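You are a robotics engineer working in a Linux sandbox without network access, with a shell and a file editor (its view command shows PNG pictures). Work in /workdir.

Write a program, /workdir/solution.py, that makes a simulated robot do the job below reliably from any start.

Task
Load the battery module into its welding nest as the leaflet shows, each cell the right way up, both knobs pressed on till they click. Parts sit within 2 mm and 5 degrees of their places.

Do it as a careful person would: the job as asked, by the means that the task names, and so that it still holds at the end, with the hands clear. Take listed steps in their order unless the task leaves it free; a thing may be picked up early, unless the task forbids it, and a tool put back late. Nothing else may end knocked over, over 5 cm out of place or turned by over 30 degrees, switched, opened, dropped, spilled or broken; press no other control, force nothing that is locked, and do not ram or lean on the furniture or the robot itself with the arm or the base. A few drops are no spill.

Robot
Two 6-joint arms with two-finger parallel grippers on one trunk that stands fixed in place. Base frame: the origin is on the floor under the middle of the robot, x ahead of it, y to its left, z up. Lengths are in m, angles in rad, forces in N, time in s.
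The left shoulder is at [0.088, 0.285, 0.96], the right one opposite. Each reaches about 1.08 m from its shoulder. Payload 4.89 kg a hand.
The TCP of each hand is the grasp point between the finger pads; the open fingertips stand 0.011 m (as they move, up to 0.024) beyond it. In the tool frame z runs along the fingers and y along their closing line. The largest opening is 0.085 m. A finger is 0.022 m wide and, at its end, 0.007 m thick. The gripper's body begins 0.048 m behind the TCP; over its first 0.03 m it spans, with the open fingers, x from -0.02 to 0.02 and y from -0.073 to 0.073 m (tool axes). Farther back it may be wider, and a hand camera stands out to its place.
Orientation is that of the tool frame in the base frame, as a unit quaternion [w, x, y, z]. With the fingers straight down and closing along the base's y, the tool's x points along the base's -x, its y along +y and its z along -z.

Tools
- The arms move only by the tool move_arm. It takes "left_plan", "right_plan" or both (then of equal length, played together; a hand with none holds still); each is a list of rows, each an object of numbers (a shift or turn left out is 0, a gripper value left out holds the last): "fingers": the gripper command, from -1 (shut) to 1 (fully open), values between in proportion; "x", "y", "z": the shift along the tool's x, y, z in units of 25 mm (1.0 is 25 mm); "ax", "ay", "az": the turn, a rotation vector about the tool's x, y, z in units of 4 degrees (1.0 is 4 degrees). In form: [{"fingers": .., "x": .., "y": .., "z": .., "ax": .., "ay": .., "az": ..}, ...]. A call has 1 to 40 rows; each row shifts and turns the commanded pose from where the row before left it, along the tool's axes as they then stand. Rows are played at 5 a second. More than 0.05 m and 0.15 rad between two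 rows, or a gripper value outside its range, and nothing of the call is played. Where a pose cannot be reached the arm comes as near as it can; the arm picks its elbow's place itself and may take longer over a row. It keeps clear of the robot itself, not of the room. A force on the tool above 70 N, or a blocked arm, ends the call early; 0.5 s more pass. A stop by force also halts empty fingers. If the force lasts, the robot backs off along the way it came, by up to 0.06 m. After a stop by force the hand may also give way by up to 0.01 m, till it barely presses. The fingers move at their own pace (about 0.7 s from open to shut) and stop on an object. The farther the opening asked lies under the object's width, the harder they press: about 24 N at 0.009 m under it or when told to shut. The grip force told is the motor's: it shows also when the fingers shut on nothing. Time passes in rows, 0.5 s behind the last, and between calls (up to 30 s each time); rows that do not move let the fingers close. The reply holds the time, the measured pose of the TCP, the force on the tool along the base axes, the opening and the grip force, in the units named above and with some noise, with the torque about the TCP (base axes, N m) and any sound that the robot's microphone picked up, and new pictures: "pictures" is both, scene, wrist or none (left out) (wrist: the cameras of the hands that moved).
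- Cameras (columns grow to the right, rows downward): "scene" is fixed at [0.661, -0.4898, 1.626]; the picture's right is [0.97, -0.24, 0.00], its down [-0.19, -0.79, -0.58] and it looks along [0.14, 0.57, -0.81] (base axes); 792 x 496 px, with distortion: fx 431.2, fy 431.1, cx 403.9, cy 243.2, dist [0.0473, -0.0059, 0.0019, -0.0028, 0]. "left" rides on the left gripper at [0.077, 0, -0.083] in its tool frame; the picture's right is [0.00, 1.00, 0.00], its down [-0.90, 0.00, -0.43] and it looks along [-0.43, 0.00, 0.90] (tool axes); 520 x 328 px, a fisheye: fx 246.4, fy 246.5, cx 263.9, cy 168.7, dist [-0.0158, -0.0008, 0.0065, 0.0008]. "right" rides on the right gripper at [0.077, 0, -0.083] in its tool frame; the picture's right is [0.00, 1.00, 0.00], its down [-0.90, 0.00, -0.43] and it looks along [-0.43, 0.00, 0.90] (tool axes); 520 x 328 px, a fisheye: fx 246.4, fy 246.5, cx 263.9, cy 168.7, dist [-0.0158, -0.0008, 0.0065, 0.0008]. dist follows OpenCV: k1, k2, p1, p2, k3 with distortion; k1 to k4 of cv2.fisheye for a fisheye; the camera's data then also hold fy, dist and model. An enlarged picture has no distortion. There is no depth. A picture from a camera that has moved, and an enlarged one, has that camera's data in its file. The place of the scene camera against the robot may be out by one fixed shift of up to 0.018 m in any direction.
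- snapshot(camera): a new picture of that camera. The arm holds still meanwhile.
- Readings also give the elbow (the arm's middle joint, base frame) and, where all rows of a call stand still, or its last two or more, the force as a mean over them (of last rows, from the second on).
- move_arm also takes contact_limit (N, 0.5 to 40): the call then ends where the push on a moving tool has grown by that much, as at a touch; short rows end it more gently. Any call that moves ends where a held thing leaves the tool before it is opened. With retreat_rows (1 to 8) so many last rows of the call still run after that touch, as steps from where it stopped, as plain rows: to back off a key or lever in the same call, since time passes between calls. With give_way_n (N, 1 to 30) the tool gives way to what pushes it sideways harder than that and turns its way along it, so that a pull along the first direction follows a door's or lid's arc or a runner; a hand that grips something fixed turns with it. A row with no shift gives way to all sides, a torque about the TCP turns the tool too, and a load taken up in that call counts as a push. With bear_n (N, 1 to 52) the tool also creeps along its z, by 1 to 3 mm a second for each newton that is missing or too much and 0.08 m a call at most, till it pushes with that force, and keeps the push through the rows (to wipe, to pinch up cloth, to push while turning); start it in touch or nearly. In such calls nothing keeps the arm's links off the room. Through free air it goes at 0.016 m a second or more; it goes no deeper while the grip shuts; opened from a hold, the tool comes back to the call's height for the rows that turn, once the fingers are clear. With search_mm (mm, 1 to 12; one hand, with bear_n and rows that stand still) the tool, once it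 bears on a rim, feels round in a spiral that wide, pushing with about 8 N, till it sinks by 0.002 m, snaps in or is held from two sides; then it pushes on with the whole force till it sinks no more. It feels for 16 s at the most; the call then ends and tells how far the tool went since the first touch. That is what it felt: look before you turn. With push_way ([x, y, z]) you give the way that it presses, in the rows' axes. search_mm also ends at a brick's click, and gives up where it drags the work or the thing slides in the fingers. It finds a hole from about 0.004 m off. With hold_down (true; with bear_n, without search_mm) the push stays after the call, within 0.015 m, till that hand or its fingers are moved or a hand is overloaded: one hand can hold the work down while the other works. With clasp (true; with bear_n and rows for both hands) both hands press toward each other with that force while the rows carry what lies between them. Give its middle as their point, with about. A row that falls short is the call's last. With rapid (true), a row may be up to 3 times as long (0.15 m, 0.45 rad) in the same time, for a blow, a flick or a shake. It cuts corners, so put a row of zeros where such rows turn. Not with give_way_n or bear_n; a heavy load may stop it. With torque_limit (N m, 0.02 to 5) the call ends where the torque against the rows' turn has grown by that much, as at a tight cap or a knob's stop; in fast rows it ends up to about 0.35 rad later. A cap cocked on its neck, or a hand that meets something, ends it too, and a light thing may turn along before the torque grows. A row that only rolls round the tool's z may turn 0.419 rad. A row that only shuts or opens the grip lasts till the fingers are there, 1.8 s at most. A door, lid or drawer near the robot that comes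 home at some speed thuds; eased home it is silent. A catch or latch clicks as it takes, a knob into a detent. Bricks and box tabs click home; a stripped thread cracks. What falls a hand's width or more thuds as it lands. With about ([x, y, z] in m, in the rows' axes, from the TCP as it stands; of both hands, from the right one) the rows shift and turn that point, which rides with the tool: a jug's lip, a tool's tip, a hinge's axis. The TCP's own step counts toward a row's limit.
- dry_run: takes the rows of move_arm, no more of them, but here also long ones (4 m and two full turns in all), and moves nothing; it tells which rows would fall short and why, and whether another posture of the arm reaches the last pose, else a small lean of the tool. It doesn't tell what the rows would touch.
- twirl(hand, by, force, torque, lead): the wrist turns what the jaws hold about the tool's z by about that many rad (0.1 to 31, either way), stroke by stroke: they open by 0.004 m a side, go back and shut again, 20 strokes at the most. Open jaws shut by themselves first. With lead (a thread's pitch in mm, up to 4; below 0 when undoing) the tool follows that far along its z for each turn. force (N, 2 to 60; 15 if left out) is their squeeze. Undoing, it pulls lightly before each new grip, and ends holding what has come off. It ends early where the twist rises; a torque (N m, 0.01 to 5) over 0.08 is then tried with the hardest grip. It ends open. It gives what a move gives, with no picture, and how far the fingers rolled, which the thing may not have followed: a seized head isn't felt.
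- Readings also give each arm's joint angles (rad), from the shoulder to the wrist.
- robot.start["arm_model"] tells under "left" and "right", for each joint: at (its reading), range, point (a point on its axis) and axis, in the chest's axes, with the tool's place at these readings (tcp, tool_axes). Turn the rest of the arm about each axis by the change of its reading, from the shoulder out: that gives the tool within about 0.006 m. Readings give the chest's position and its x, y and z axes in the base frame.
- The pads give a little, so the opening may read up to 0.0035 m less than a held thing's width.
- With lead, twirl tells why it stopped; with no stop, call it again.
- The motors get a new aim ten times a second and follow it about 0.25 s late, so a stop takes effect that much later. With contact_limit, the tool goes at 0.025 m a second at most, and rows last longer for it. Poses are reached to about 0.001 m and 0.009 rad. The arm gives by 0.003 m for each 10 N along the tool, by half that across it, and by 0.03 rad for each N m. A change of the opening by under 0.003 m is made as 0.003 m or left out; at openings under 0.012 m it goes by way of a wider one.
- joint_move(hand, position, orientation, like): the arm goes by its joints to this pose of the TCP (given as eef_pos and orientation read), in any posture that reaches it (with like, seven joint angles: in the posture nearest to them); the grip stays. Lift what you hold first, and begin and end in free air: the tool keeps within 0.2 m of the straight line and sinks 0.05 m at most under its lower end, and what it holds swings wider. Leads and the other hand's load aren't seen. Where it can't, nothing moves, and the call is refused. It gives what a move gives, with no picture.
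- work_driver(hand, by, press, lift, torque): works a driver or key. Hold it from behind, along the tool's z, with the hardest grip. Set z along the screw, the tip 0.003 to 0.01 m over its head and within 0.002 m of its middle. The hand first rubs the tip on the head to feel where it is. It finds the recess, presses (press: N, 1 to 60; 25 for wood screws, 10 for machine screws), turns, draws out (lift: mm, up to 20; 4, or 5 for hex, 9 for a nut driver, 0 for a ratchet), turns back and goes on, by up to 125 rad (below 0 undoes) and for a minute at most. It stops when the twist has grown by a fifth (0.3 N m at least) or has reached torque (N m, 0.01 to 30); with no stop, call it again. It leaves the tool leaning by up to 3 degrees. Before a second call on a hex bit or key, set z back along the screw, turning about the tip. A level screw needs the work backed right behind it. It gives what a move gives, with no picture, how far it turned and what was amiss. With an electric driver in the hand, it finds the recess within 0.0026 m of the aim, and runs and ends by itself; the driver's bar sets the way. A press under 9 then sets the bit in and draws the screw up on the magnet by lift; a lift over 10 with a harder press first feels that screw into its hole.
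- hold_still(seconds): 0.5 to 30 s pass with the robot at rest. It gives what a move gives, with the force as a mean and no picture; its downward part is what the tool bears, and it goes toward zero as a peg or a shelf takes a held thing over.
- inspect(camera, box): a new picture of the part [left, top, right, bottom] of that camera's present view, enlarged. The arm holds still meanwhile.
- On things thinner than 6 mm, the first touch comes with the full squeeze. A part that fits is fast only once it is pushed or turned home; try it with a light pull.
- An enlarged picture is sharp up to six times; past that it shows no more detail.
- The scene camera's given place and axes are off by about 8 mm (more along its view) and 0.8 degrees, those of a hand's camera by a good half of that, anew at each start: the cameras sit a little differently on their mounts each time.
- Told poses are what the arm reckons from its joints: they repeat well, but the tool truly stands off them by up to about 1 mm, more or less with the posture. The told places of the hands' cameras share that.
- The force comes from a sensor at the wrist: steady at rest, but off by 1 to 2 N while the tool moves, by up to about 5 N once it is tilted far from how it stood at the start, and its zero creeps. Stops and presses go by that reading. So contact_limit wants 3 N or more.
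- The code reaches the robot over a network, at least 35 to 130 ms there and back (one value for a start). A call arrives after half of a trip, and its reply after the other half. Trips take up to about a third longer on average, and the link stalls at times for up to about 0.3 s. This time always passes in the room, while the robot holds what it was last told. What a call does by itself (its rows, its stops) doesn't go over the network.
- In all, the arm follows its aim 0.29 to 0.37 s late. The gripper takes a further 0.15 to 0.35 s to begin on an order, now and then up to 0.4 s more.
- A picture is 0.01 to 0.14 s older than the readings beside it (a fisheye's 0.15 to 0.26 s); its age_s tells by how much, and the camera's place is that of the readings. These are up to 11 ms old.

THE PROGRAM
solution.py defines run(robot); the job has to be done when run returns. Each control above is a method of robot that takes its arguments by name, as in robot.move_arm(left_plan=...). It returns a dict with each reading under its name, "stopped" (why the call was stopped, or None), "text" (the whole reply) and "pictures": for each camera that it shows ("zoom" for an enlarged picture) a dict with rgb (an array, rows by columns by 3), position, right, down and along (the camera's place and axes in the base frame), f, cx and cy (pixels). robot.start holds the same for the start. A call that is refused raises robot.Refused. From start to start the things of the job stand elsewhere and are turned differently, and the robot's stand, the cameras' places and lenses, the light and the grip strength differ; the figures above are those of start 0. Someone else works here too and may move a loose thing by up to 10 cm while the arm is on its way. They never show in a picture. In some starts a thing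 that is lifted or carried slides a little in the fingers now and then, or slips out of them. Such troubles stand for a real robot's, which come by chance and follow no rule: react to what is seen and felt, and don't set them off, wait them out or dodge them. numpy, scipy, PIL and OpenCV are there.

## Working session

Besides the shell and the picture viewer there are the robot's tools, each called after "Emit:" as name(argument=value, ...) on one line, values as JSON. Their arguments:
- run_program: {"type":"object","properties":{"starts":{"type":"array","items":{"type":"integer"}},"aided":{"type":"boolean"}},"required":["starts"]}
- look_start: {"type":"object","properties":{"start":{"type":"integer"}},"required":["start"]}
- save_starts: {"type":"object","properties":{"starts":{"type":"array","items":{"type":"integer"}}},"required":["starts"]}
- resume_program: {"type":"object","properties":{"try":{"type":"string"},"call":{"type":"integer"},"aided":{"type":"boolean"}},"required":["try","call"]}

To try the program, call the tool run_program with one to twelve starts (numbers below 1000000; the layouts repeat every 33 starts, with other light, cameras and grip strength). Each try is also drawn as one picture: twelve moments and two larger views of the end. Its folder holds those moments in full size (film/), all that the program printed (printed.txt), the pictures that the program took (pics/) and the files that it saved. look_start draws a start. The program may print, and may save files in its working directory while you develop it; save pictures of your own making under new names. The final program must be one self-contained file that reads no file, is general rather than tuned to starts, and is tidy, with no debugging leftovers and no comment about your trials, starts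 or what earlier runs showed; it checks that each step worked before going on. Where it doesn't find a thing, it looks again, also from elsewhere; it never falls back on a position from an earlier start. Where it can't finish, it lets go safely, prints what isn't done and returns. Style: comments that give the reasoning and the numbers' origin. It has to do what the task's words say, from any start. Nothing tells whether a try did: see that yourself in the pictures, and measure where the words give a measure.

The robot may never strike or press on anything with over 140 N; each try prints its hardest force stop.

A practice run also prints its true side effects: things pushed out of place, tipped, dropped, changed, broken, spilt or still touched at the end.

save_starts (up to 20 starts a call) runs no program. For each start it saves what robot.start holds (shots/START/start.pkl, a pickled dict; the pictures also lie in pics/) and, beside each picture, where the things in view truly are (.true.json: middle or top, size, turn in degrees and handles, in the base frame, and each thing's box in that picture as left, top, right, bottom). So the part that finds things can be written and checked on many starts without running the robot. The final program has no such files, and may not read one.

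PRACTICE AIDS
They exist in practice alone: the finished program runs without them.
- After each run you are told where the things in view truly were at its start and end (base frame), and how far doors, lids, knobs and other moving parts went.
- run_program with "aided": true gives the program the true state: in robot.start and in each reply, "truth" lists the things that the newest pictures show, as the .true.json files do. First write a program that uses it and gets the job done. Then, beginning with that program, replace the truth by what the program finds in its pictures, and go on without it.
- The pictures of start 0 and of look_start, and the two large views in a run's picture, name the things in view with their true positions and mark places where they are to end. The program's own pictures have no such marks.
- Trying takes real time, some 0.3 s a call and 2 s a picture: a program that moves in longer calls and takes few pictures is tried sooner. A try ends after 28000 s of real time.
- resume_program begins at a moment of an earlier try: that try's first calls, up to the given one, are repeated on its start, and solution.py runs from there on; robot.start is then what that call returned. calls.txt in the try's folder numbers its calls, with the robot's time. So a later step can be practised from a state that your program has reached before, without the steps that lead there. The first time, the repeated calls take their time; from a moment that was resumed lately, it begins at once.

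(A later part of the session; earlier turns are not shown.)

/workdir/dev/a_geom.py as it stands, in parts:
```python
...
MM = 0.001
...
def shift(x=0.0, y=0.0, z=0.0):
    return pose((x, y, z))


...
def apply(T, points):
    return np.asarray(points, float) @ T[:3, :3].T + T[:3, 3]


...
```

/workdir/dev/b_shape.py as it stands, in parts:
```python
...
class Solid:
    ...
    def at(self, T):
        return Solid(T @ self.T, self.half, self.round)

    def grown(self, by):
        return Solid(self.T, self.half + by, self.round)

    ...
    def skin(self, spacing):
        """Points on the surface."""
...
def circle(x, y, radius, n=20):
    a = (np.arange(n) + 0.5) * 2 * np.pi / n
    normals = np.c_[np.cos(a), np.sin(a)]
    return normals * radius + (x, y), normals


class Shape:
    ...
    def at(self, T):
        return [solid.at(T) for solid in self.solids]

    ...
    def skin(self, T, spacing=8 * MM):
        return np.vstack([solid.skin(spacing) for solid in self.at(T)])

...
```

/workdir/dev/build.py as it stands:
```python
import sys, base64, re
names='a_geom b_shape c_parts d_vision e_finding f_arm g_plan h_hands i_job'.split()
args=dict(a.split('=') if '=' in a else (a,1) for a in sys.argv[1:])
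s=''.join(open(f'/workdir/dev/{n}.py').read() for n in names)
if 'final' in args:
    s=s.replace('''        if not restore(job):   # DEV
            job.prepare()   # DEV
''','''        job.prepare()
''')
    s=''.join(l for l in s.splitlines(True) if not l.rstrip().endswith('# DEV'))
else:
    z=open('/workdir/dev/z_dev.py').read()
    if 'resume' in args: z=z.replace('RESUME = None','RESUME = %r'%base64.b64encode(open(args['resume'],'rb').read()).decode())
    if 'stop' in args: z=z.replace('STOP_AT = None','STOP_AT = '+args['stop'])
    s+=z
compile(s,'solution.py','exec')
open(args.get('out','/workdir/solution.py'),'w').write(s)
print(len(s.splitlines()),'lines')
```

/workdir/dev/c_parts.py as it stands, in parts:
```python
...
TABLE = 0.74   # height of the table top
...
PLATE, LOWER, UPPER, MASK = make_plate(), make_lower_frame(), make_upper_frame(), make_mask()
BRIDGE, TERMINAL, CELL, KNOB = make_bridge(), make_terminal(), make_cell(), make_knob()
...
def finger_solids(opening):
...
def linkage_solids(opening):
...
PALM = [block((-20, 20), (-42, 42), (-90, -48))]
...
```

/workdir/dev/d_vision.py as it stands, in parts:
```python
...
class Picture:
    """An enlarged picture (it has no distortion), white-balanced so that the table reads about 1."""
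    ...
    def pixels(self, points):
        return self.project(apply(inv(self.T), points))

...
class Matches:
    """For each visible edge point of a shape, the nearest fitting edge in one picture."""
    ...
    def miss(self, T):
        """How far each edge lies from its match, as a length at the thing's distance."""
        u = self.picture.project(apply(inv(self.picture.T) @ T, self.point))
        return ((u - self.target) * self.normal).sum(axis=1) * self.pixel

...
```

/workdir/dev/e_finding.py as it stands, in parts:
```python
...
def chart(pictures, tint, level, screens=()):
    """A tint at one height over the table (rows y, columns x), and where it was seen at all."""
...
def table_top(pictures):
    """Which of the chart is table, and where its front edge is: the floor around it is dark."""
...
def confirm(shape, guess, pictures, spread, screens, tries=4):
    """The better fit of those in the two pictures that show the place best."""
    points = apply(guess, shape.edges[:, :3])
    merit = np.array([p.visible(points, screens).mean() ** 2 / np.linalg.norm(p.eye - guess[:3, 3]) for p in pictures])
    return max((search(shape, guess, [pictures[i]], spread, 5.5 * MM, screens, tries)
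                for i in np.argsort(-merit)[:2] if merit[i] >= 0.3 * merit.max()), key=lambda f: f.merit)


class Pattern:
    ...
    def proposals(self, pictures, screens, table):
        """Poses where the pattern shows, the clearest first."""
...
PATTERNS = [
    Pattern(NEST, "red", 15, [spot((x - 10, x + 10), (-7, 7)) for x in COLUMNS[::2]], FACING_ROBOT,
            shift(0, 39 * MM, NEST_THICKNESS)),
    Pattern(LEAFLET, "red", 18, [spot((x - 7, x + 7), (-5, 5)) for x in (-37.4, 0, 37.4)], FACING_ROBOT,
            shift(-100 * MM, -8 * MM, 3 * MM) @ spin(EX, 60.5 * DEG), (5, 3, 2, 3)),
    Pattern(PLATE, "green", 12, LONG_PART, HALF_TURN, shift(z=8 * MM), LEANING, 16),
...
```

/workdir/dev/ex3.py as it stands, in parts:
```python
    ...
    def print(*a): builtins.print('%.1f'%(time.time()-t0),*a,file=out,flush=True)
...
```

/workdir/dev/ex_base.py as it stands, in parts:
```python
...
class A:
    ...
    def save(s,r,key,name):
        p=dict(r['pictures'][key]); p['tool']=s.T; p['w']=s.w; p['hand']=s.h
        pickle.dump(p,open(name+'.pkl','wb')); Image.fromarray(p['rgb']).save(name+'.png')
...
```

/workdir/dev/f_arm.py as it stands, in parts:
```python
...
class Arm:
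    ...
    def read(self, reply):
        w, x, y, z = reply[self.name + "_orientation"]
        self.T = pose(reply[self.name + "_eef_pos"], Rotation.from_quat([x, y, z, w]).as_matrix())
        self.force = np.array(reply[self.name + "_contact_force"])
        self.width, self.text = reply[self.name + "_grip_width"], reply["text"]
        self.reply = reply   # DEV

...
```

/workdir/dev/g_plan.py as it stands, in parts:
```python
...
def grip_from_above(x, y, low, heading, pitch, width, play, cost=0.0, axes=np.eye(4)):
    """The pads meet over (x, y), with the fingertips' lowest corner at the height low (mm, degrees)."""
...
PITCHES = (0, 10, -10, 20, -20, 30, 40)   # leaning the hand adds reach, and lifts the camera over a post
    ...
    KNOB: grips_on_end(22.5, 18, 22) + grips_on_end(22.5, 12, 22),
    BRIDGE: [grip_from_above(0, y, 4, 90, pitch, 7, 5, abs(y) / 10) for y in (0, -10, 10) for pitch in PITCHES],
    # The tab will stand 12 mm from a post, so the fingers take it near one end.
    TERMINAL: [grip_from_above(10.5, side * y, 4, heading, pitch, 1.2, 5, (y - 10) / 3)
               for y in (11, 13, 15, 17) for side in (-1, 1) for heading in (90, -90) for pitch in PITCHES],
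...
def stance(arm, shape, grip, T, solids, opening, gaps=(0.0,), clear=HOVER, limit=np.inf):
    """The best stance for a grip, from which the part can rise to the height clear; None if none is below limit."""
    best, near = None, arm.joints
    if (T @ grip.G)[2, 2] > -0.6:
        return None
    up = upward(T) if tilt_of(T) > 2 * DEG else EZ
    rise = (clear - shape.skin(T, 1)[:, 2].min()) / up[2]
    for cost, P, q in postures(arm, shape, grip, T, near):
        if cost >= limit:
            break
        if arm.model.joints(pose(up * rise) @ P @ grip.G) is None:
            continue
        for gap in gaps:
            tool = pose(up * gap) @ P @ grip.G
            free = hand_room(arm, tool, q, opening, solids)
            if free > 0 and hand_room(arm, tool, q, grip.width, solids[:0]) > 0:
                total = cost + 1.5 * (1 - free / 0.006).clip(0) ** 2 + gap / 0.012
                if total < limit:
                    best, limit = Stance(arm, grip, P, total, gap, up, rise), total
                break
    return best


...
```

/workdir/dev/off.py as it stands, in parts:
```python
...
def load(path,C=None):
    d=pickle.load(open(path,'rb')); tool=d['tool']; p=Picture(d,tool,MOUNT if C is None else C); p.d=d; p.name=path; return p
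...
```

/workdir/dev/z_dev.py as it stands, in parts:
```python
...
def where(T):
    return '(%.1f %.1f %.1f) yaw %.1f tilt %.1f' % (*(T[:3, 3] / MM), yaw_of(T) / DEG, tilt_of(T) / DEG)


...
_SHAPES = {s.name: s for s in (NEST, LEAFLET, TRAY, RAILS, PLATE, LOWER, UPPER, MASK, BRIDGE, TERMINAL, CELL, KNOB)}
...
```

```bash
cd /workdir; export OPENBLAS_NUM_THREADS=1; sed -i 's/1.5 \* (1 - free \/ 0.006).clip(0) \*\* 2/1.5 * max(1 - free \/ 0.006, 0) ** 2/' dev/g_plan.py; python3 dev/fake.py 2 20
```

```text
== 2
insulating pla r G(8 0 22) pitch 11 heading -90 open 68 gap 0.0 cost 0.84+0.42 || r heading 90 open 68 gap 2.0 cost 0.84+2.02 2.5s
lower cell frame DETOUR ['r G(86 -2 58) pitch -17 heading -164 open 33 gap 0.0 cost 3.64+0.35', 'r G(86 -2 58) pitch -20 heading -110 open 33 gap 0.0 cost 3.64+0.50'] (656.0 380.2 740.0) yaw -89.8 tilt 0.0 2.6s
lower cell fra l G(8 0 25) pitch 10 heading 90 open 68 gap 0.0 cost 0.24+0.39 || l heading -90 open 68 gap 0.0 cost 0.24+1.61 3.3s
cell 1 of the  l G(3 0 82) pitch -10 heading 165 open 33 gap 0.0 cost 0.16+0.25 || l heading 120 open 33 gap 0.0 cost 0.16+0.44 0.4s
cell 2 of the  l G(0 0 81) pitch -0 heading 165 open 33 gap 0.0 cost 0.00+0.28 || r G(3 -0 -12) pitch -10 heading -105 open 33 gap 0.0 cost 0.16+0.68 0.1s
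     meet (array([ 0.71, -0.13,  0.93]), array([-0.33,  0.91,  0.26]), array([ 0.22,  0.84,  1.69,  3.63,  0.62, -0.39]), array([-0.11,  1.11,  0.83,  0.17,  0.47, -0.17])) 0.4s
cell 3 of the  r G(3 0 82) pitch -10 heading -135 open 33 gap 0.0 cost 0.16+0.34 || r heading -105 open 33 gap 0.0 cost 0.16+0.56 0.4s
cell 4 of the  l G(0 0 81) pitch 0 heading 165 open 33 gap 0.0 cost 0.00+0.29 || r G(3 -0 -12) pitch -10 heading -90 open 33 gap 0.0 cost 0.16+0.48 0.3s
     meet (array([ 0.71, -0.13,  0.93]), array([-0.33,  0.91,  0.26]), array([ 0.22,  0.84,  1.69,  3.63,  0.62, -0.39]), array([-0.11,  1.11,  0.83,  0.17,  0.47, -0.17])) 0.4s
cell 5 of the  l G(6 0 82) pitch -20 heading 165 open 33 gap 0.0 cost 0.64+0.33 || l heading 105 open 33 gap 0.0 cost 0.64+1.75 0.9s
cell 1 of the  l G(3 0 82) pitch -10 heading 150 open 33 gap 0.0 cost 0.16+0.32 || l heading -165 open 33 gap 0.0 cost 0.16+1.67 2.0s
cell 2 of the  l G(0 0 81) pitch -0 heading 165 open 33 gap 0.0 cost 0.00+0.32 || r G(3 -0 -12) pitch -10 heading -135 open 33 gap 14.0 cost 0.16+1.81 1.5s
     meet (array([ 0.71, -0.13,  0.93]), array([-0.33,  0.91,  0.26]), array([ 0.22,  0.84,  1.69,  3.63,  0.62, -0.39]), array([-0.11,  1.11,  0.83,  0.17,  0.47, -0.17])) 0.4s
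cell 3 of the  l G(3 0 82) pitch -10 heading 150 open 33 gap 0.0 cost 0.16+0.34 || l heading 120 open 33 gap 14.0 cost 0.16+2.00 1.3s
cell 4 of the  l G(0 0 81) pitch 0 heading 150 open 33 gap 0.0 cost 0.00+0.34 || r G(3 -0 -12) pitch -10 heading -135 open 33 gap 14.0 cost 0.16+1.79 1.8s
     meet (array([ 0.71, -0.13,  0.93]), array([-0.33,  0.91,  0.26]), array([ 0.22,  0.84,  1.69,  3.63,  0.62, -0.39]), array([-0.11,  1.11,  0.83,  0.17,  0.47, -0.17])) 0.4s
cell 5 of the  l G(6 0 82) pitch -20 heading 150 open 33 gap 0.0 cost 0.64+0.36 || l heading 120 open 33 gap 14.0 cost 0.64+1.90 0.5s
upper cell fra r G(2 0 22) pitch -10 heading -90 open 68 gap 0.0 cost 0.16+0.45 || r heading -90 open 68 gap 0.0 cost 0.16+0.48 0.2s
terminal bus b l G(10 -24 29) pitch 30 heading -73 open 12 gap 0.0 cost 3.11+0.92 || l heading 0 open 12 gap 0.0 cost 3.11+2.51 0.2s
left bridge bu r G(-0 3 29) pitch -10 heading -100 open 17 gap 0.0 cost 0.16+0.40 || r heading -180 open 17 gap 0.0 cost 0.16+0.77 0.1s
middle bridge bus bar DETOUR None None 0.2s
middle bridge bus bar NO WAY
welding mask   r G(5 0 29) pitch -20 heading -115 open 68 gap 0.0 cost 0.64+0.49 || r heading -90 open 68 gap 0.0 cost 0.64+0.49 0.2s
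left knob      l G(3 0 36) pitch -10 heading 135 open 34 gap 0.0 cost 0.16+0.41 || l heading 150 open 34 gap 0.0 cost 0.16+0.36 0.6s
right knob     r G(0 0 35) pitch -0 heading -165 open 34 gap 0.0 cost 0.00+0.22 || r heading -150 open 34 gap 0.0 cost 0.00+0.32 0.1s
== 20
insulating pla r G(8 0 22) pitch 14 heading -97 open 68 gap 0.0 cost 0.84+0.39 || r heading -90 open 68 gap 2.0 cost 0.84+1.84 2.0s
lower cell fra r G(8 0 25) pitch 5 heading 75 open 68 gap 0.0 cost 0.24+0.77 || r heading -90 open 68 gap 0.0 cost 0.24+0.47 0.2s
cell 1 of the  r G(0 0 81) pitch -0 heading 180 open 33 gap 0.0 cost 0.00+0.38 || r heading -75 open 33 gap 0.0 cost 0.00+0.47 0.4s
cell 2 of the  l G(0 0 81) pitch -0 heading 150 open 33 gap 0.0 cost 0.00+0.29 || r G(0 -0 -11) pitch -0 heading -90 open 33 gap 0.0 cost 0.00+0.43 0.1s
     meet (array([0.7 , 0.07, 0.96]), array([ 0.  ,  0.87, -0.5 ]), array([-0.1 ,  1.36,  0.86, -0.75,  0.53, -0.33]), array([ 0.21,  0.7 ,  1.51,  2.55,  0.56, -0.39])) 0.4s
cell 3 of the  r G(3 0 82) pitch -10 heading -150 open 33 gap 0.0 cost 0.16+0.37 || r heading -90 open 33 gap 0.0 cost 0.16+0.45 0.3s
cell 4 of the  l G(0 0 81) pitch -0 heading 150 open 33 gap 0.0 cost 0.00+0.33 || r G(0 -0 -11) pitch -0 heading -90 open 33 gap 0.0 cost 0.00+0.43 0.1s
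     meet (array([0.7 , 0.07, 0.96]), array([ 0.  ,  0.87, -0.5 ]), array([-0.1 ,  1.36,  0.86, -0.75,  0.53, -0.33]), array([ 0.21,  0.7 ,  1.51,  2.55,  0.56, -0.39])) 0.3s
cell 5 of the  r G(3 0 82) pitch -10 heading -135 open 33 gap 0.0 cost 0.16+0.38 || r heading 90 open 33 gap 0.0 cost 0.16+0.55 0.4s
cell 1 of the  r G(3 0 82) pitch -10 heading -135 open 33 gap 0.0 cost 0.16+0.40 || r heading -165 open 33 gap 0.0 cost 0.16+1.49 1.3s
cell 2 of the  l G(0 0 81) pitch 0 heading 150 open 33 gap 0.0 cost 0.00+0.35 || r G(3 -0 -12) pitch -10 heading -135 open 33 gap 14.0 cost 0.16+1.77 2.1s
     meet (array([0.7 , 0.07, 0.96]), array([ 0.  ,  0.87, -0.5 ]), array([-0.1 ,  1.36,  0.86, -0.75,  0.53, -0.33]), array([0.23, 0.67, 1.61, 2.87, 0.69, 0.87])) 0.3s
cell 3 of the  r G(6 0 82) pitch -20 heading -150 open 33 gap 0.0 cost 0.64+0.42 || r heading -135 open 33 gap 14.0 cost 0.64+1.54 1.1s
cell 4 of the  l G(3 0 82) pitch -10 heading 150 open 33 gap 0.0 cost 0.16+0.58 || r G(3 -0 -12) pitch -10 heading -135 open 33 gap 14.0 cost 0.16+1.76 2.3s
     meet (array([ 0.72, -0.03,  0.95]), array([-0.62,  0.74, -0.26]), array([ 0.1 ,  1.07,  1.69,  4.55,  0.68, -2.21]), array([ 0.08,  0.97,  0.8 ,  0.91,  0.61, -0.22])) 0.4s
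cell 5 of the  r G(-9 0 82) pitch 30 heading 60 open 33 gap 0.0 cost 1.44+1.78 || r heading -60 open 33 gap 14.0 cost 1.44+1.92 0.4s
upper cell fra r G(0 0 21) pitch 0 heading -90 open 68 gap 0.0 cost 0.00+0.43 || r heading -90 open 68 gap 0.0 cost 0.00+0.42 0.1s
terminal bus bar DETOUR ['r G(11 -8 29) pitch 10 heading -65 open 12 gap 0.0 cost 0.49+2.04', 'r G(11 -8 29) pitch 10 heading 180 open 12 gap 0.0 cost 0.49+0.25'] (716.0 -329.9 740.0) yaw -90.0 tilt 0.0 0.9s
terminal bus b r G(11 -15 28) pitch 0 heading 180 open 12 gap 0.0 cost 1.67+0.25 || r heading 180 open 12 gap 0.0 cost 1.67+1.64 1.2s
left bridge bu r G(-0 0 28) pitch -0 heading -150 open 17 gap 0.0 cost 0.00+0.34 || r heading 180 open 17 gap 0.0 cost 0.00+0.66 0.1s
middle bridge  r G(-0 0 28) pitch 0 heading -98 open 17 gap 0.0 cost 0.00+0.36 || r heading 180 open 17 gap 0.0 cost 0.00+0.63 0.0s
welding mask   r G(0 0 28) pitch 0 heading -84 open 68 gap 0.0 cost 0.00+0.49 || r heading -90 open 68 gap 0.0 cost 0.00+0.42 0.1s
left knob      r G(0 0 35) pitch 0 heading -180 open 34 gap 0.0 cost 0.00+0.20 || r heading -150 open 34 gap 0.0 cost 0.00+0.30 0.1s
right knob     r G(0 0 35) pitch -0 heading -150 open 34 gap 0.0 cost 0.00+0.25 || r heading -165 open 34 gap 0.0 cost 0.00+0.26 0.1s
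```

```bash
cd /workdir; export OPENBLAS_NUM_THREADS=1; cat > dev/ed.py <<'E'
def sub(f,a,b,n=1):
    f='/workdir/dev/'+f+'.py'; s=open(f).read(); assert a in s,(f,a); open(f,'w').write(s.replace(a,b,n))
E
python3 - <<'E'
exec(open('dev/ed.py').read())
sub('g_plan','''    BRIDGE: [grip_from_above(0, y, 4, 90, pitch, 7, 5, abs(y) / 10) for y in (0, -10, 10) for pitch in PITCHES],
''','''    BRIDGE: [grip_from_above(0, y, 4, 90, pitch, 7, 5, abs(y) / 10) for y in (0, -10, 10) for pitch in PITCHES]
    + [grip_from_above(0, 0, 5.5, 0, pitch, 48, 4, 2) for pitch in PITCHES],
''')
E
python3 dev/build.py stop=4
```

```text
1889 lines
```

Emit:
run_program(starts=[20])

```text
start 20: the program ran to its end; ended at 105 s after 45 calls; force stops 0; side effects: none; picture: runs/010_start20/film.png
truly, at the start (base frame, m): insulating plate middle [0.703, -0.397, 0.748], turned -97.0 degrees; lower cell frame middle [0.937, -0.444, 0.777], turned 74.0 degrees; upper cell frame middle [0.826, -0.51, 0.758], turned -90.0 degrees; battery cell middle [0.798, 0.216, 0.775], turned 169.0 degrees; battery cell middle [0.874, 0.189, 0.775], turned 13.0 degrees; battery cell middle [0.828, 0.087, 0.775], turned -90.0 degrees; battery cell middle [0.918, 0.074, 0.775], turned 154.0 degrees; battery cell middle [0.828, 0.035, 0.775], turned -90.0 degrees; battery cell middle [0.882, 0.035, 0.775], turned -90.0 degrees; battery cell middle [0.828, -0.017, 0.775], turned -90.0 degrees; battery cell middle [0.882, -0.017, 0.775], turned -90.0 degrees; battery cell middle [0.802, -0.113, 0.775], turned 2.0 degrees; battery cell middle [0.893, -0.112, 0.775], turned 65.0 degrees; bridge bus bar middle [0.649, -0.165, 0.746], turned 173.0 degrees; bridge bus bar middle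 [0.676, -0.022, 0.746], turned -61.0 degrees; terminal bus bar middle [0.926, -0.202, 0.746], turned 25.0 degrees
truly, at the end (base frame, m): insulating plate middle [0.703, -0.387, 0.748], turned -98.0 degrees; lower cell frame middle [0.937, -0.444, 0.777], turned 74.0 degrees; upper cell frame middle [0.826, -0.51, 0.758], turned -90.0 degrees; battery cell middle [0.798, 0.216, 0.775], turned 169.0 degrees; battery cell middle [0.874, 0.189, 0.775], turned 13.0 degrees; battery cell middle [0.828, 0.087, 0.775], turned -90.0 degrees; battery cell middle [0.918, 0.074, 0.775], turned 154.0 degrees; battery cell middle [0.828, 0.035, 0.775], turned -90.0 degrees; battery cell middle [0.882, 0.035, 0.775], turned -90.0 degrees; battery cell middle [0.828, -0.017, 0.775], turned -90.0 degrees; battery cell middle [0.882, -0.017, 0.775], turned -90.0 degrees; battery cell middle [0.802, -0.113, 0.775], turned 2.0 degrees; battery cell middle [0.893, -0.112, 0.775], turned 65.0 degrees; bridge bus bar middle [0.649, -0.165, 0.746], turned 173.0 degrees; bridge bus bar middle [0.676, -0.022, 0.746], turned -61.0 degrees; terminal bus bar middle [0.926, -0.202, 0.746], turned 25.0 degrees
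insulating plate: stopped in row 5 (right hand): the held thing left the tool; the commanded pose is now the measured one
holding
```

```bash
cd /workdir; cut -c1-260 runs/010_start20/log.txt | grep -v "found battery"; ls runs/010_start20/fits; cat dev/mont.py
```

```text
   1 c1 t2    l 8r  (520.4 449.9 1080.1) err [-0.4 -0.1 -0.1 | 0.11 -0.00 -0.00] F [-0.6, 0.4, -0.2] M [-0.05, -0.08, 0.0] w 85.1 0.1 left joints allow a turn about the tool's z of: [2.618, -3.316] 
   2 c2 t4    r 5r  (760.0 -249.8 1050.2) err [-0.0 0.2 -0.2 | 0.35 0.02 0.08] F [0.0, -0.2, -0.4] M [0.03, -0.03, -0.01] w 85.1 0.1 right joints allow a turn about the tool's z of: [2.967, -2.967] 
   4 c4 t6    r 6r  (720.0 -449.7 1050.0) err [0.0 0.3 0.0 | -0.11 -0.21 0.01] F [-0.4, 0.1, 0.2] M [-0.03, -0.04, -0.01] w 85.1 0.2 right joints allow a turn about the tool's z of: [3.316, -2.793] 
   5 c5 t6 fit pads pads score 0.98 merit 0.98 n 256 moved [7.6 -0.2 1.2 | 0.14 0.10 0.11] err [0.3 0.2 0.2 | 0.44 0.30 0.71] (-0.2 1.2 7.6) yaw -44.0 tilt 89.9 pics [3, 5]
   7 c6 t9    r 6r  (519.9 -450.1 1079.8) err [0.1 -0.1 0.2 | -0.11 0.00 -0.00] F [0.3, 0.1, -0.7] M [0.02, 0.03, 0.01] w 85.1 0.0 right joints allow a turn about the tool's z of: [3.316, -2.618] 
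   8 c7 t11    l 9r  (760.0 249.1 1049.4) err [0.1 -0.9 0.6 | 0.03 0.13 0.34] F [-1.1, 1.2, 0.4] M [-0.14, -0.15, -0.03] w 85.1 0.0 left joints allow a turn about the tool's z of: [2.967, -2.967] 
  10 c9 t13    l 6r  (720.0 449.2 1050.3) err [-0.1 -0.8 -0.3 | 0.13 0.02 0.22] F [-0.8, 0.2, 0.2] M [-0.01, -0.12, -0.01] w 85.1 0.1 left joints allow a turn about the tool's z of: [2.793, -3.316] 
  12 c10 t13 fit pads pads score 1.00 merit 1.00 n 256 moved [0.1 -1.4 -5.2 | -0.33 0.53 0.06] err [0.3 0.2 0.2 | 0.47 0.29 0.74] (-1.4 -5.2 0.1) yaw -83.6 tilt 89.5 pics [8, 10]
  14 c11 t16    l 6r  (520.1 449.6 1080.0) err [-0.1 -0.4 0.0 | -0.11 -0.23 -0.00] F [-0.3, 0.1, -0.1] M [0.0, -0.04, 0.0] w 85.1 0.1 left joints allow a turn about the tool's z of: [2.618, -3.316] 
  15 c12 t18    r 8r  (773.0 -439.3 1074.7) err [0.1 0.7 -0.2 | -0.11 -0.13 -0.01] F [0.1, 0.8, -0.7] M [-0.09, 0.02, 0.03] w 85.1 0.1 right joints allow a turn about the tool's z of: [3.142, -2.793] 
  17 c14 t20    r 5r  (914.7 -440.1 1066.0) err [-0.0 -0.1 0.3 | 0.01 0.07 0.11] F [0.1, -0.7, 0.2] M [0.1, 0.0, 0.02] w 85.1 0.2 right joints allow a turn about the tool's z of: [3.142, -2.793] 
  20 c16 t24    r 16r  (913.9 -146.7 1066.0) err [0.8 0.3 0.1 | 0.01 0.07 0.11] F [-0.6, -0.4, -0.1] M [0.06, -0.08, 0.01] w 85.1 0.1 right joints allow a turn about the tool's z of: [2.793, -3.142] 
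  22 c18 t26    r 5r  (773.0 -146.9 1074.8) err [0.1 0.1 -0.3 | 0.02 -0.36 -0.23] F [0.3, 1.0, -0.8] M [-0.14, 0.06, 0.02] w 85.1 0.0 right joints allow a turn about the tool's z of: [2.793, -3.142] 
  24 c20 t29    r 12r  (520.0 -450.4 1079.7) err [0.0 -0.4 0.3 | -0.11 0.00 -0.11] F [0.9, 0.0, -0.3] M [0.02, 0.12, -0.01] w 85.1 0.1 right joints allow a turn about the tool's z of: [3.316, -2.618] 
  27 c21 t32    l 8r  (772.8 439.5 1074.7) err [0.3 -0.5 -0.1 | -0.11 -0.02 -0.01] F [-0.6, -0.2, 0.0] M [0.03, -0.07, -0.01] w 85.1 0.0 left joints allow a turn about the tool's z of: [2.793, -3.142] 
  28 c23 t33    l 5r  (914.6 439.6 1065.5) err [0.2 -0.4 0.8 | 0.10 -0.05 -0.13] F [-1.0, 0.7, 0.5] M [-0.08, -0.13, -0.01] w 85.1 0.0 left joints allow a turn about the tool's z of: [2.793, -3.142] 
  31 c25 t37    l 16r  (914.5 146.3 1066.4) err [0.1 -0.7 -0.1 | -0.01 -0.05 -0.11] F [-1.0, 0.6, 0.9] M [-0.07, -0.11, -0.02] w 85.1 0.0 left joints allow a turn about the tool's z of: [3.142, -2.793] 
  33 c27 t39    l 5r  (773.0 146.1 1074.6) err [0.1 -0.9 -0.1 | 0.02 -0.13 -0.23] F [0.3, -0.7, -0.3] M [0.09, 0.05, -0.01] w 85.1 0.1 left joints allow a turn about the tool's z of: [3.142, -2.793] 
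  36 c28 t39 found nest (835.0 -240.5 755.0) yaw -90.0 tilt 0.0 score 0.74 merit 0.74 sure inf
  37 c28 t39 found leaflet (1036.6 -256.9 743.4) yaw -94.0 tilt 60.7 score 0.99 merit 0.95 sure inf
  38 c28 t39 found insulating plate (703.3 -397.3 746.3) yaw -97.2 tilt 3.6 score 1.00 merit 1.00 sure inf
  39 c28 t39 found upper cell frame (827.1 -510.4 749.5) yaw -90.0 tilt 1.8 score 0.94 merit 0.94 sure 0.31
  57 c28 t39 found lower cell frame (945.1 -422.3 747.0) yaw -105.7 tilt 5.7 score 0.57 merit 0.56 sure inf
  58 c28 t39 found welding mask (710.2 125.6 739.1) yaw -83.9 tilt 0.8 score 0.80 merit 0.80 sure inf
  59 c28 t39 found cell tray (855.5 34.9 740.1) yaw -90.0 tilt 0.0 score 0.97 merit 0.82
  59 c28 t39 found rails (830.1 -509.9 739.9) yaw -0.1 tilt 0.0 score 0.99 merit 0.74
  62 c28 t39 found bridge bus bar (675.7 -21.9 740.1) yaw 119.6 tilt 0.0 score 0.94 merit 0.93 sure 0.16
  62 c28 t39 found bridge bus bar (648.8 -165.1 740.0) yaw 173.0 tilt 0.0 score 0.62 merit 0.61 sure 0.19
  63 c28 t39 found terminal bus bar (927.1 -201.9 740.0) yaw 25.0 tilt 0.0 score 0.98 merit 0.91 sure 0.42
  64 c28 t39 found knob (690.5 -262.0 740.0) yaw 0.0 tilt 0.1 score 0.90 merit 0.90 sure inf
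  64 c28 t39 found knob (631.5 -449.8 740.0) yaw -0.0 tilt 0.0 score 0.69 merit 0.69 sure inf
  77 c29 t72    l 10r  (773.2 -206.0 1003.7) err [-0.3 -1.1 -0.3 | -0.12 -0.11 0.15] F [-1.0, 1.3, 1.7] M [-0.12, -0.05, -0.04] w 85.1 0.0 left joints allow a turn about the tool's z of: [2.967, -2.967] 
  78 c30 t72 fit nest nest score 0.91 merit 0.89 n 319 moved [-0.4 -0.1 -0.1 | -0.00 0.00 -0.07] err [0.1 0.2 0.5 | 0.05 0.05 0.11] (834.9 -240.1 754.9) yaw -90.0 tilt 0.0 pics [30]
  78 c30 t72 mount left [5.0 -1.4 -0.6 | -0.10 0.30 0.55] change [0.1 -0.1 0.0 | -0.04 -0.04 0.02] nest (835.0 -240.2 755.0) yaw -90.1 tilt 0.0
  78 c30 t72 fit nest nest score 0.91 merit 0.89 n 319 moved [0.1 0.1 0.0 | 0.00 0.00 -0.04] err [0.0 0.0 0.0 | 0.01 0.01 0.01] (835.0 -240.2 755.0) yaw -90.1 tilt 0.0 pics [30]
  82 c31 t77    l 22r  (520.1 449.2 1080.1) err [-0.1 -0.8 -0.1 | 0.11 0.23 -0.11] F [-0.6, -0.2, -0.1] M [0.04, -0.09, 0.0] w 85.1 0.1 left joints allow a turn about the tool's z of: [2.618, -3.316] 
  84 c32 t81    r 12r  (848.5 -255.8 956.3) err [0.4 0.3 -0.4 | -0.05 -0.10 0.05] F [-0.6, -0.3, -0.3] M [0.05, -0.09, 0.0] w 85.1 0.0 right joints allow a turn about the tool's z of: [2.094, -3.84] 
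  86 c34 t83    r 8r  (843.1 -240.1 1015.0) err [-0.1 0.1 -0.5 | -0.11 -0.11 -0.11] F [0.3, -0.4, -0.4] M [0.06, 0.05, -0.01] w 85.1 0.0 right joints allow a turn about the tool's z of: [2.967, -2.967] 
  89 c36 t86    r 9r  (845.0 -222.5 957.1) err [0.6 0.2 -1.2 | 0.10 0.06 -0.00] F [-0.2, 0.3, 0.2] M [-0.03, -0.04, 0.0] w 85.1 0.0 right joints allow a turn about the tool's z of: [4.014, -2.094] 
  90 c37 t86 fit nest nest score 0.75 merit 0.75 n 977 moved [-0.0 0.2 0.6 | -0.01 0.00 -0.06] err [0.1 0.1 0.5 | 0.05 0.05 0.06] (835.2 -240.2 755.6) yaw -90.1 tilt 0.0 pics [33, 35, 37]
  90 c37 t86 mount right [-1.4 3.2 -6.9 | 0.05 0.09 -0.05] change [0.2 0.3 -0.1 | 0.16 -0.06 0.04] nest (834.9 -240.3 755.7) yaw -90.1 tilt 0.0
  90 c37 t86 fit nest nest score 0.89 merit 0.89 n 977 moved [0.1 -0.3 0.0 | 0.00 0.00 0.07] err [0.0 0.0 0.0 | 0.01 0.01 0.01] (834.9 -240.3 755.7) yaw -90.1 tilt 0.0 pics [33, 35, 37]
  90 c37 t86 marks [1. 0. 1. 0. 1.]
  90 c37 t86 === checkpoint insulating plate
  94 c38 t90    r 5r  (834.9 -247.9 901.4) err [0.1 0.0 -1.0 | -0.05 -0.19 -0.09] F [-0.7, 0.7, -0.5] M [-0.11, -0.08, 0.03] w 85.1 0.1 right joints allow a turn about the tool's z of: [4.538, -1.571] 
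  95 c39 t90 fit stack stack score 0.93 merit 0.90 n 308 moved [0.1 0.2 -0.0 | 0.00 -0.00 0.07] err [0.2 0.1 0.5 | 0.05 0.05 0.08] (835.2 -240.4 755.6) yaw -90.0 tilt 0.0 pics [39]
  95 c39 t90 fetch insulating plate (703.3 -397.3 746.3) yaw -97.2 tilt 3.6 right G(8 0 22) pitch 14 heading -97 open 68 gap 0.0 cost 0.84+0.31
  97 c40 t93    r 11r  (701.8 -398.0 857.3) err [0.4 0.3 -1.1 | 0.09 0.11 -0.11] F [-0.3, 0.7, -0.6] M [-0.13, -0.02, 0.04] w 68.1 0.0 right joints allow a turn about the tool's z of: [4.538, -1.396] 
  97 c41 t93 fit sight insulating plate score 1.00 merit 1.00 n 161 moved [0.0 -0.2 -0.0 | -0.01 -0.05 0.01] err [0.2 0.1 0.5 | 1.41 0.44 0.09] (703.0 -397.4 746.3) yaw -97.2 tilt 3.7 pics [41]
 100 c42 t98    r 24r {'contact_limit': 4} (701.6 -402.9 769.5) err [-0.3 0.5 -1.2 | 0.10 0.06 -0.09] F [0.1, 1.0, -0.4] M [-0.14, 0.04, 0.01] w 68.1 0.1 right joints allow a turn about the tool's z of: [4.538, -1.396] 
 102 c43 t100    r 1r  (701.7 -402.8 769.6) err [-0.4 0.4 -1.3 | 0.27 0.05 -0.07] F [-0.3, 0.5, 2.1] M [-0.1, -0.03, 0.04] w 55.9 28.4 right joints allow a turn about the tool's z of: [4.538, -1.396] 
 103 c44 t103    r 8r  (702.2 -396.9 856.5) err [-0.9 -0.1 -0.5 | 0.18 -0.03 -0.08] F [-0.1, 0.5, -1.9] M [-0.09, 0.01, 0.01] w 55.9 28.2 right joints allow a turn about the tool's z of: [4.538, -1.396] 
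 103 c44 t103 put insulating plate right G(8 0 22) pitch 10 heading -90 open 68 gap 2.0 cost 0.84+1.54
 105 c45 t104    r 11r  (736.6 -370.3 919.7) err [124.0 98.1 2.2 | -0.78 3.17 5.47] F [0.0, 0.6, -1.1] M [-0.11, 0.01, 0.02] w 0.0 8.2 right joints allow a turn about the tool's z of: [4.538, -1.396] / heard: thud / stopped in row 5 (right hand): the held thin
 105 c45 t104 MISHAP insulating plate stopped in row 5 (right hand): the held thing left the tool; the commanded pose is now the measured one
 105 c45 t104 IMPASSE holding
0003_pads.jpg
0005_pads.jpg
0008_pads.jpg
0010_pads.jpg
0030_nest.jpg
0033_nest.jpg
0035_nest.jpg
0037_nest.jpg
0039_stack.jpg
0041_sight.jpg
import sys
from PIL import Image
def mont(files,cols,out='/workdir/view/a.png',scale=1):
    ims=[Image.open(f).convert('RGB') for f in files]
    if scale!=1: ims=[i.resize((int(i.width*scale),int(i.height*scale)),Image.LANCZOS) for i in ims]
    w=max(i.width for i in ims);h=max(i.height for i in ims)
    W=Image.new('RGB',(w*cols,h*((len(ims)+cols-1)//cols)))
    for k,i in enumerate(ims): W.paste(i,((k%cols)*w,(k//cols)*h))
    W.save(out)
if __name__=='__main__':
    d=sys.argv[1]; cols=int(sys.argv[2]); scale=float(sys.argv[3])
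    mont([d+'/'+n+'.png' for n in sys.argv[4:]],cols,scale=scale)
```

View /workdir/runs/010_start20/film.png

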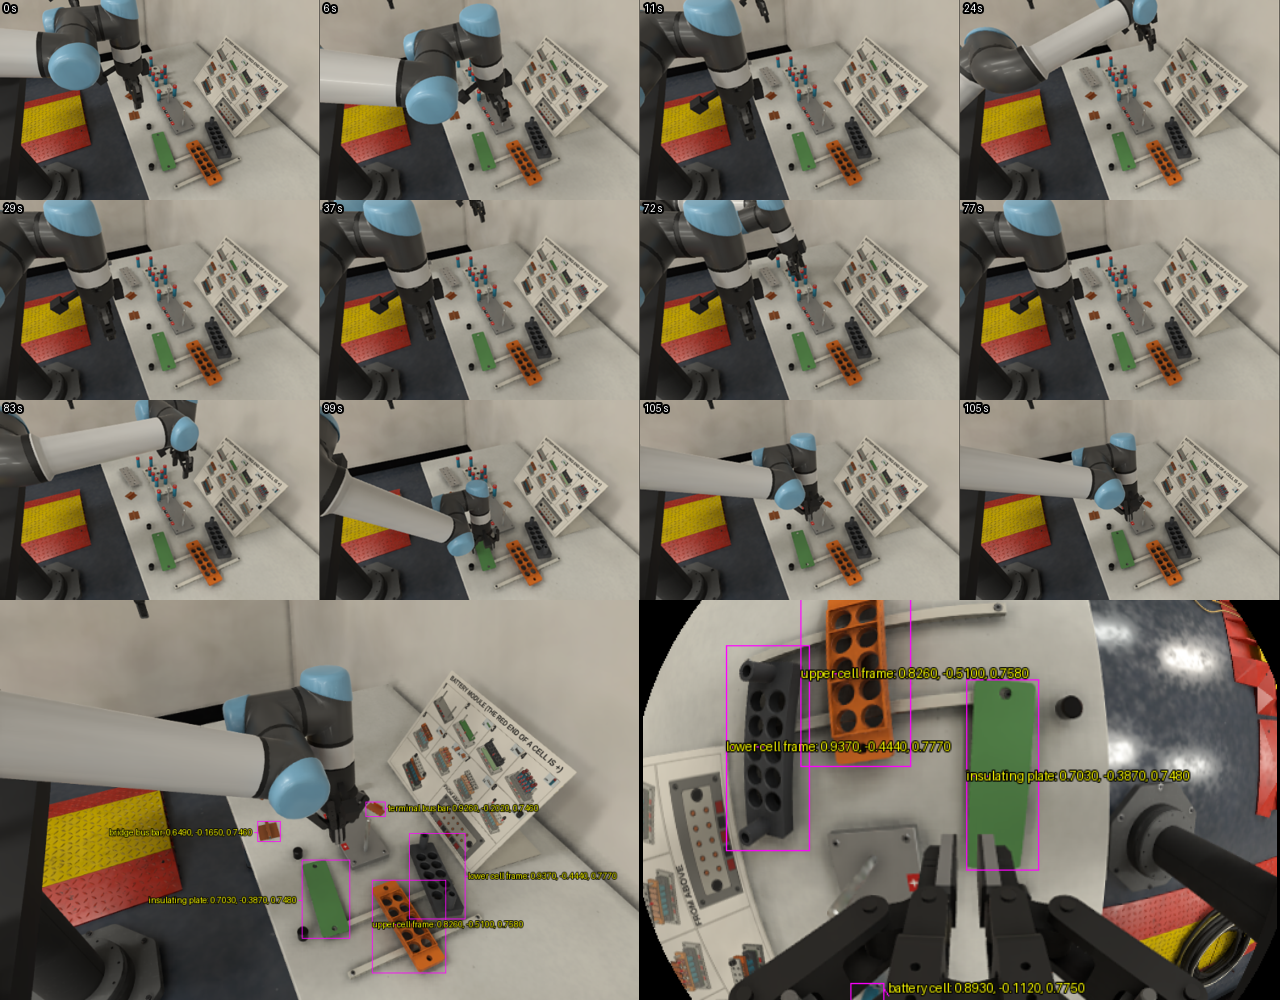

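```bash
cd /workdir; export OPENBLAS_NUM_THREADS=1; cat > dev/lab.py <<'E'
# offline helpers on run folders
exec(open('/workdir/dev/fake.py').read().split("if __name__")[0])
import glob, re
from PIL import Image
def R(r): return glob.glob('/workdir/runs/%03d_*'%r)[0] if isinstance(r,int) else glob.glob('/workdir/runs/'+r+'*')[0]
def pic(r,n,mount=None,white=0):
    d=pickle.load(open(R(r)+'/meta/%04d.pkl'%n,'rb')); d['rgb']=cv2.imdecode(np.frombuffer(d['jpg'],np.uint8),1)
    f=R(r)+'/pics/%03d_zoom.png'%n
    if os.path.exists(f): d['rgb']=np.array(Image.open(f).convert('RGB'))
    w=d['width']; sc=[s.at(d['tool']).grown(1.2*MM) for s in finger_solids(w)+linkage_solids(w)+PALM]
    p=Picture(d,d['tool'],d['mount'] if mount is None else mount,sc,d['white'] if white==0 else white); p.number=n; p.d=d; return p
def fitrec(r,n,label): 
    d=pickle.load(open(R(r)+'/meta/%04d_%s.fit'%(n,label),'rb')); d['shape']=_SHAPES.get(d['shape']); return d
def overlay(p,items,scale=1,screens=(),gamma=0.7):
    im=np.clip(np.maximum(p.image,0)**gamma*200,0,255).astype(np.uint8)
    im=cv2.resize(im,None,fx=scale,fy=scale,interpolation=cv2.INTER_CUBIC) if scale!=1 else im.copy()
    for shape,T in items:
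        m=Matches(p,shape,T,0.7*MM,screens)
        if not m.count: continue
        u=p.pixels(apply(T,m.point)); ok=m.found&(np.abs(m.miss(T))<0.3*MM+0.5*m.pixel)
        for a,o in zip(u,ok): cv2.circle(im,tuple(int(round(v*16)) for v in (a+0.5)*scale-0.5),18,(0,255,0) if o else (255,0,255),-1,cv2.LINE_AA,4)
    return im
def crop(p,shape,T,size=400,screens=(),pad=1.25,draw=True):
    u=p.pixels(shape.skin(T,1)); c=(u.min(0)+u.max(0))/2; h=(u.max(0)-u.min(0)).max()/2*pad; k=size/2/h
    im=overlay(p,[(shape,T)]*draw,k,screens); M=np.float32([[1,0,size/2-c[0]*k],[0,1,size/2-c[1]*k]]); return cv2.warpAffine(im,M,(size,size))
def show(ims,cols,out='/workdir/view/a.png'):
    h=max(i.shape[0] for i in ims);w=max(i.shape[1] for i in ims)
    W=np.zeros((h*((len(ims)+cols-1)//cols),w*cols,3),np.uint8)
    for k,i in enumerate(ims): W[(k//cols)*h:(k//cols)*h+i.shape[0],(k%cols)*w:(k%cols)*w+i.shape[1]]=i
    Image.fromarray(W).save(out)
def surveys(r):
    """lists of picture numbers that precede each take_stock"""
    L=open(R(r)+'/log.txt').read(); ends=sorted({int(c) for c in re.findall(r' c(\d+) t\d+ found',L)})
    ns=sorted(int(os.path.basename(f)[:4]) for f in glob.glob(R(r)+'/meta/*.pkl'))
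    return [[n for n in ns if n<=e][-8:] for e in ends]
E
cat > dev/v.py <<'E'
# montage of fit overlays: v.py RUN cols scale patterns...
import sys,glob
from PIL import Image
d=glob.glob('/workdir/runs/'+sys.argv[1]+'*')[0]; cols=int(sys.argv[2]); sc=float(sys.argv[3]); F=[]
for a in sys.argv[4:]:
    F+=sorted(glob.glob(d+'/fits/%04d_*'%int(a))) if a.isdigit() else glob.glob(d+'/pics/%03d_zoom.png'%int(a[1:])) if a[0]=='p' and a[1:].isdigit() else sorted(glob.glob(d+'/fits/*_%s.jpg'%a))
ims=[Image.open(f).convert('RGB') for f in F]; ims=[i.resize((int(i.width*sc),int(i.height*sc)),Image.LANCZOS) for i in ims]
w=max(i.width for i in ims);h=max(i.height for i in ims); W=Image.new('RGB',(w*cols,h*((len(ims)+cols-1)//cols)))
for k,i in enumerate(ims): W.paste(i,((k%cols)*w,(k//cols)*h))
W.save('/workdir/view/a.png')
E
cat > dev/u1.py <<'E'
exec(open('/workdir/dev/lab.py').read())
P=[pic(10,n) for n in surveys(10)[0]]
table,front=table_top(P); pat=[p for p in PATTERNS if p.shape is LOWER][0]
ims=[]
for g in itertools.islice(pat.proposals(P,[],table),2):
    t=time.time(); f=confirm(LOWER,g,P,pat.spread,[],50); print(where(g),'->',where(f.T),f.score,f.merit,time.time()-t)
    p=f.sets[0].picture if f.count else P[0]; ims+=[crop(p,LOWER,g),crop(p,LOWER,f.T)]
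    for dx in (-26,26):
        h=confirm(LOWER,f.T@shift(dx*MM),P,pat.spread,[],5); print('   ',where(h.T),h.score)
c=chart(P,'dark',TABLE+0.024)[0]; ims.append(cv2.cvtColor((c[:400]*255).astype(np.uint8),cv2.COLOR_GRAY2RGB))
show(ims,3)
E
python3 dev/u1.py
```

```text
(948.0 -432.0 746.0) yaw -104.0 tilt 0.0 -> (945.1 -422.3 746.9) yaw -105.7 tilt 5.7 0.5658263305322129 0.5606232192934839 1.8060240745544434
    (951.9 -396.8 745.6) yaw -105.2 tilt 3.4 0.4789915966386555
    (938.3 -447.1 748.7) yaw -105.7 tilt 5.5 0.7774647887323943
(932.0 -484.0 746.0) yaw -108.0 tilt 0.0 -> (932.0 -472.0 748.5) yaw -105.7 tilt 5.9 0.6203007518796992 0.5398530831183936 3.309967279434204
    (938.4 -447.0 748.3) yaw -105.6 tilt 5.4 0.7746478873239436
    (924.8 -496.8 751.5) yaw -105.5 tilt 5.7 0.5217391304347826
```

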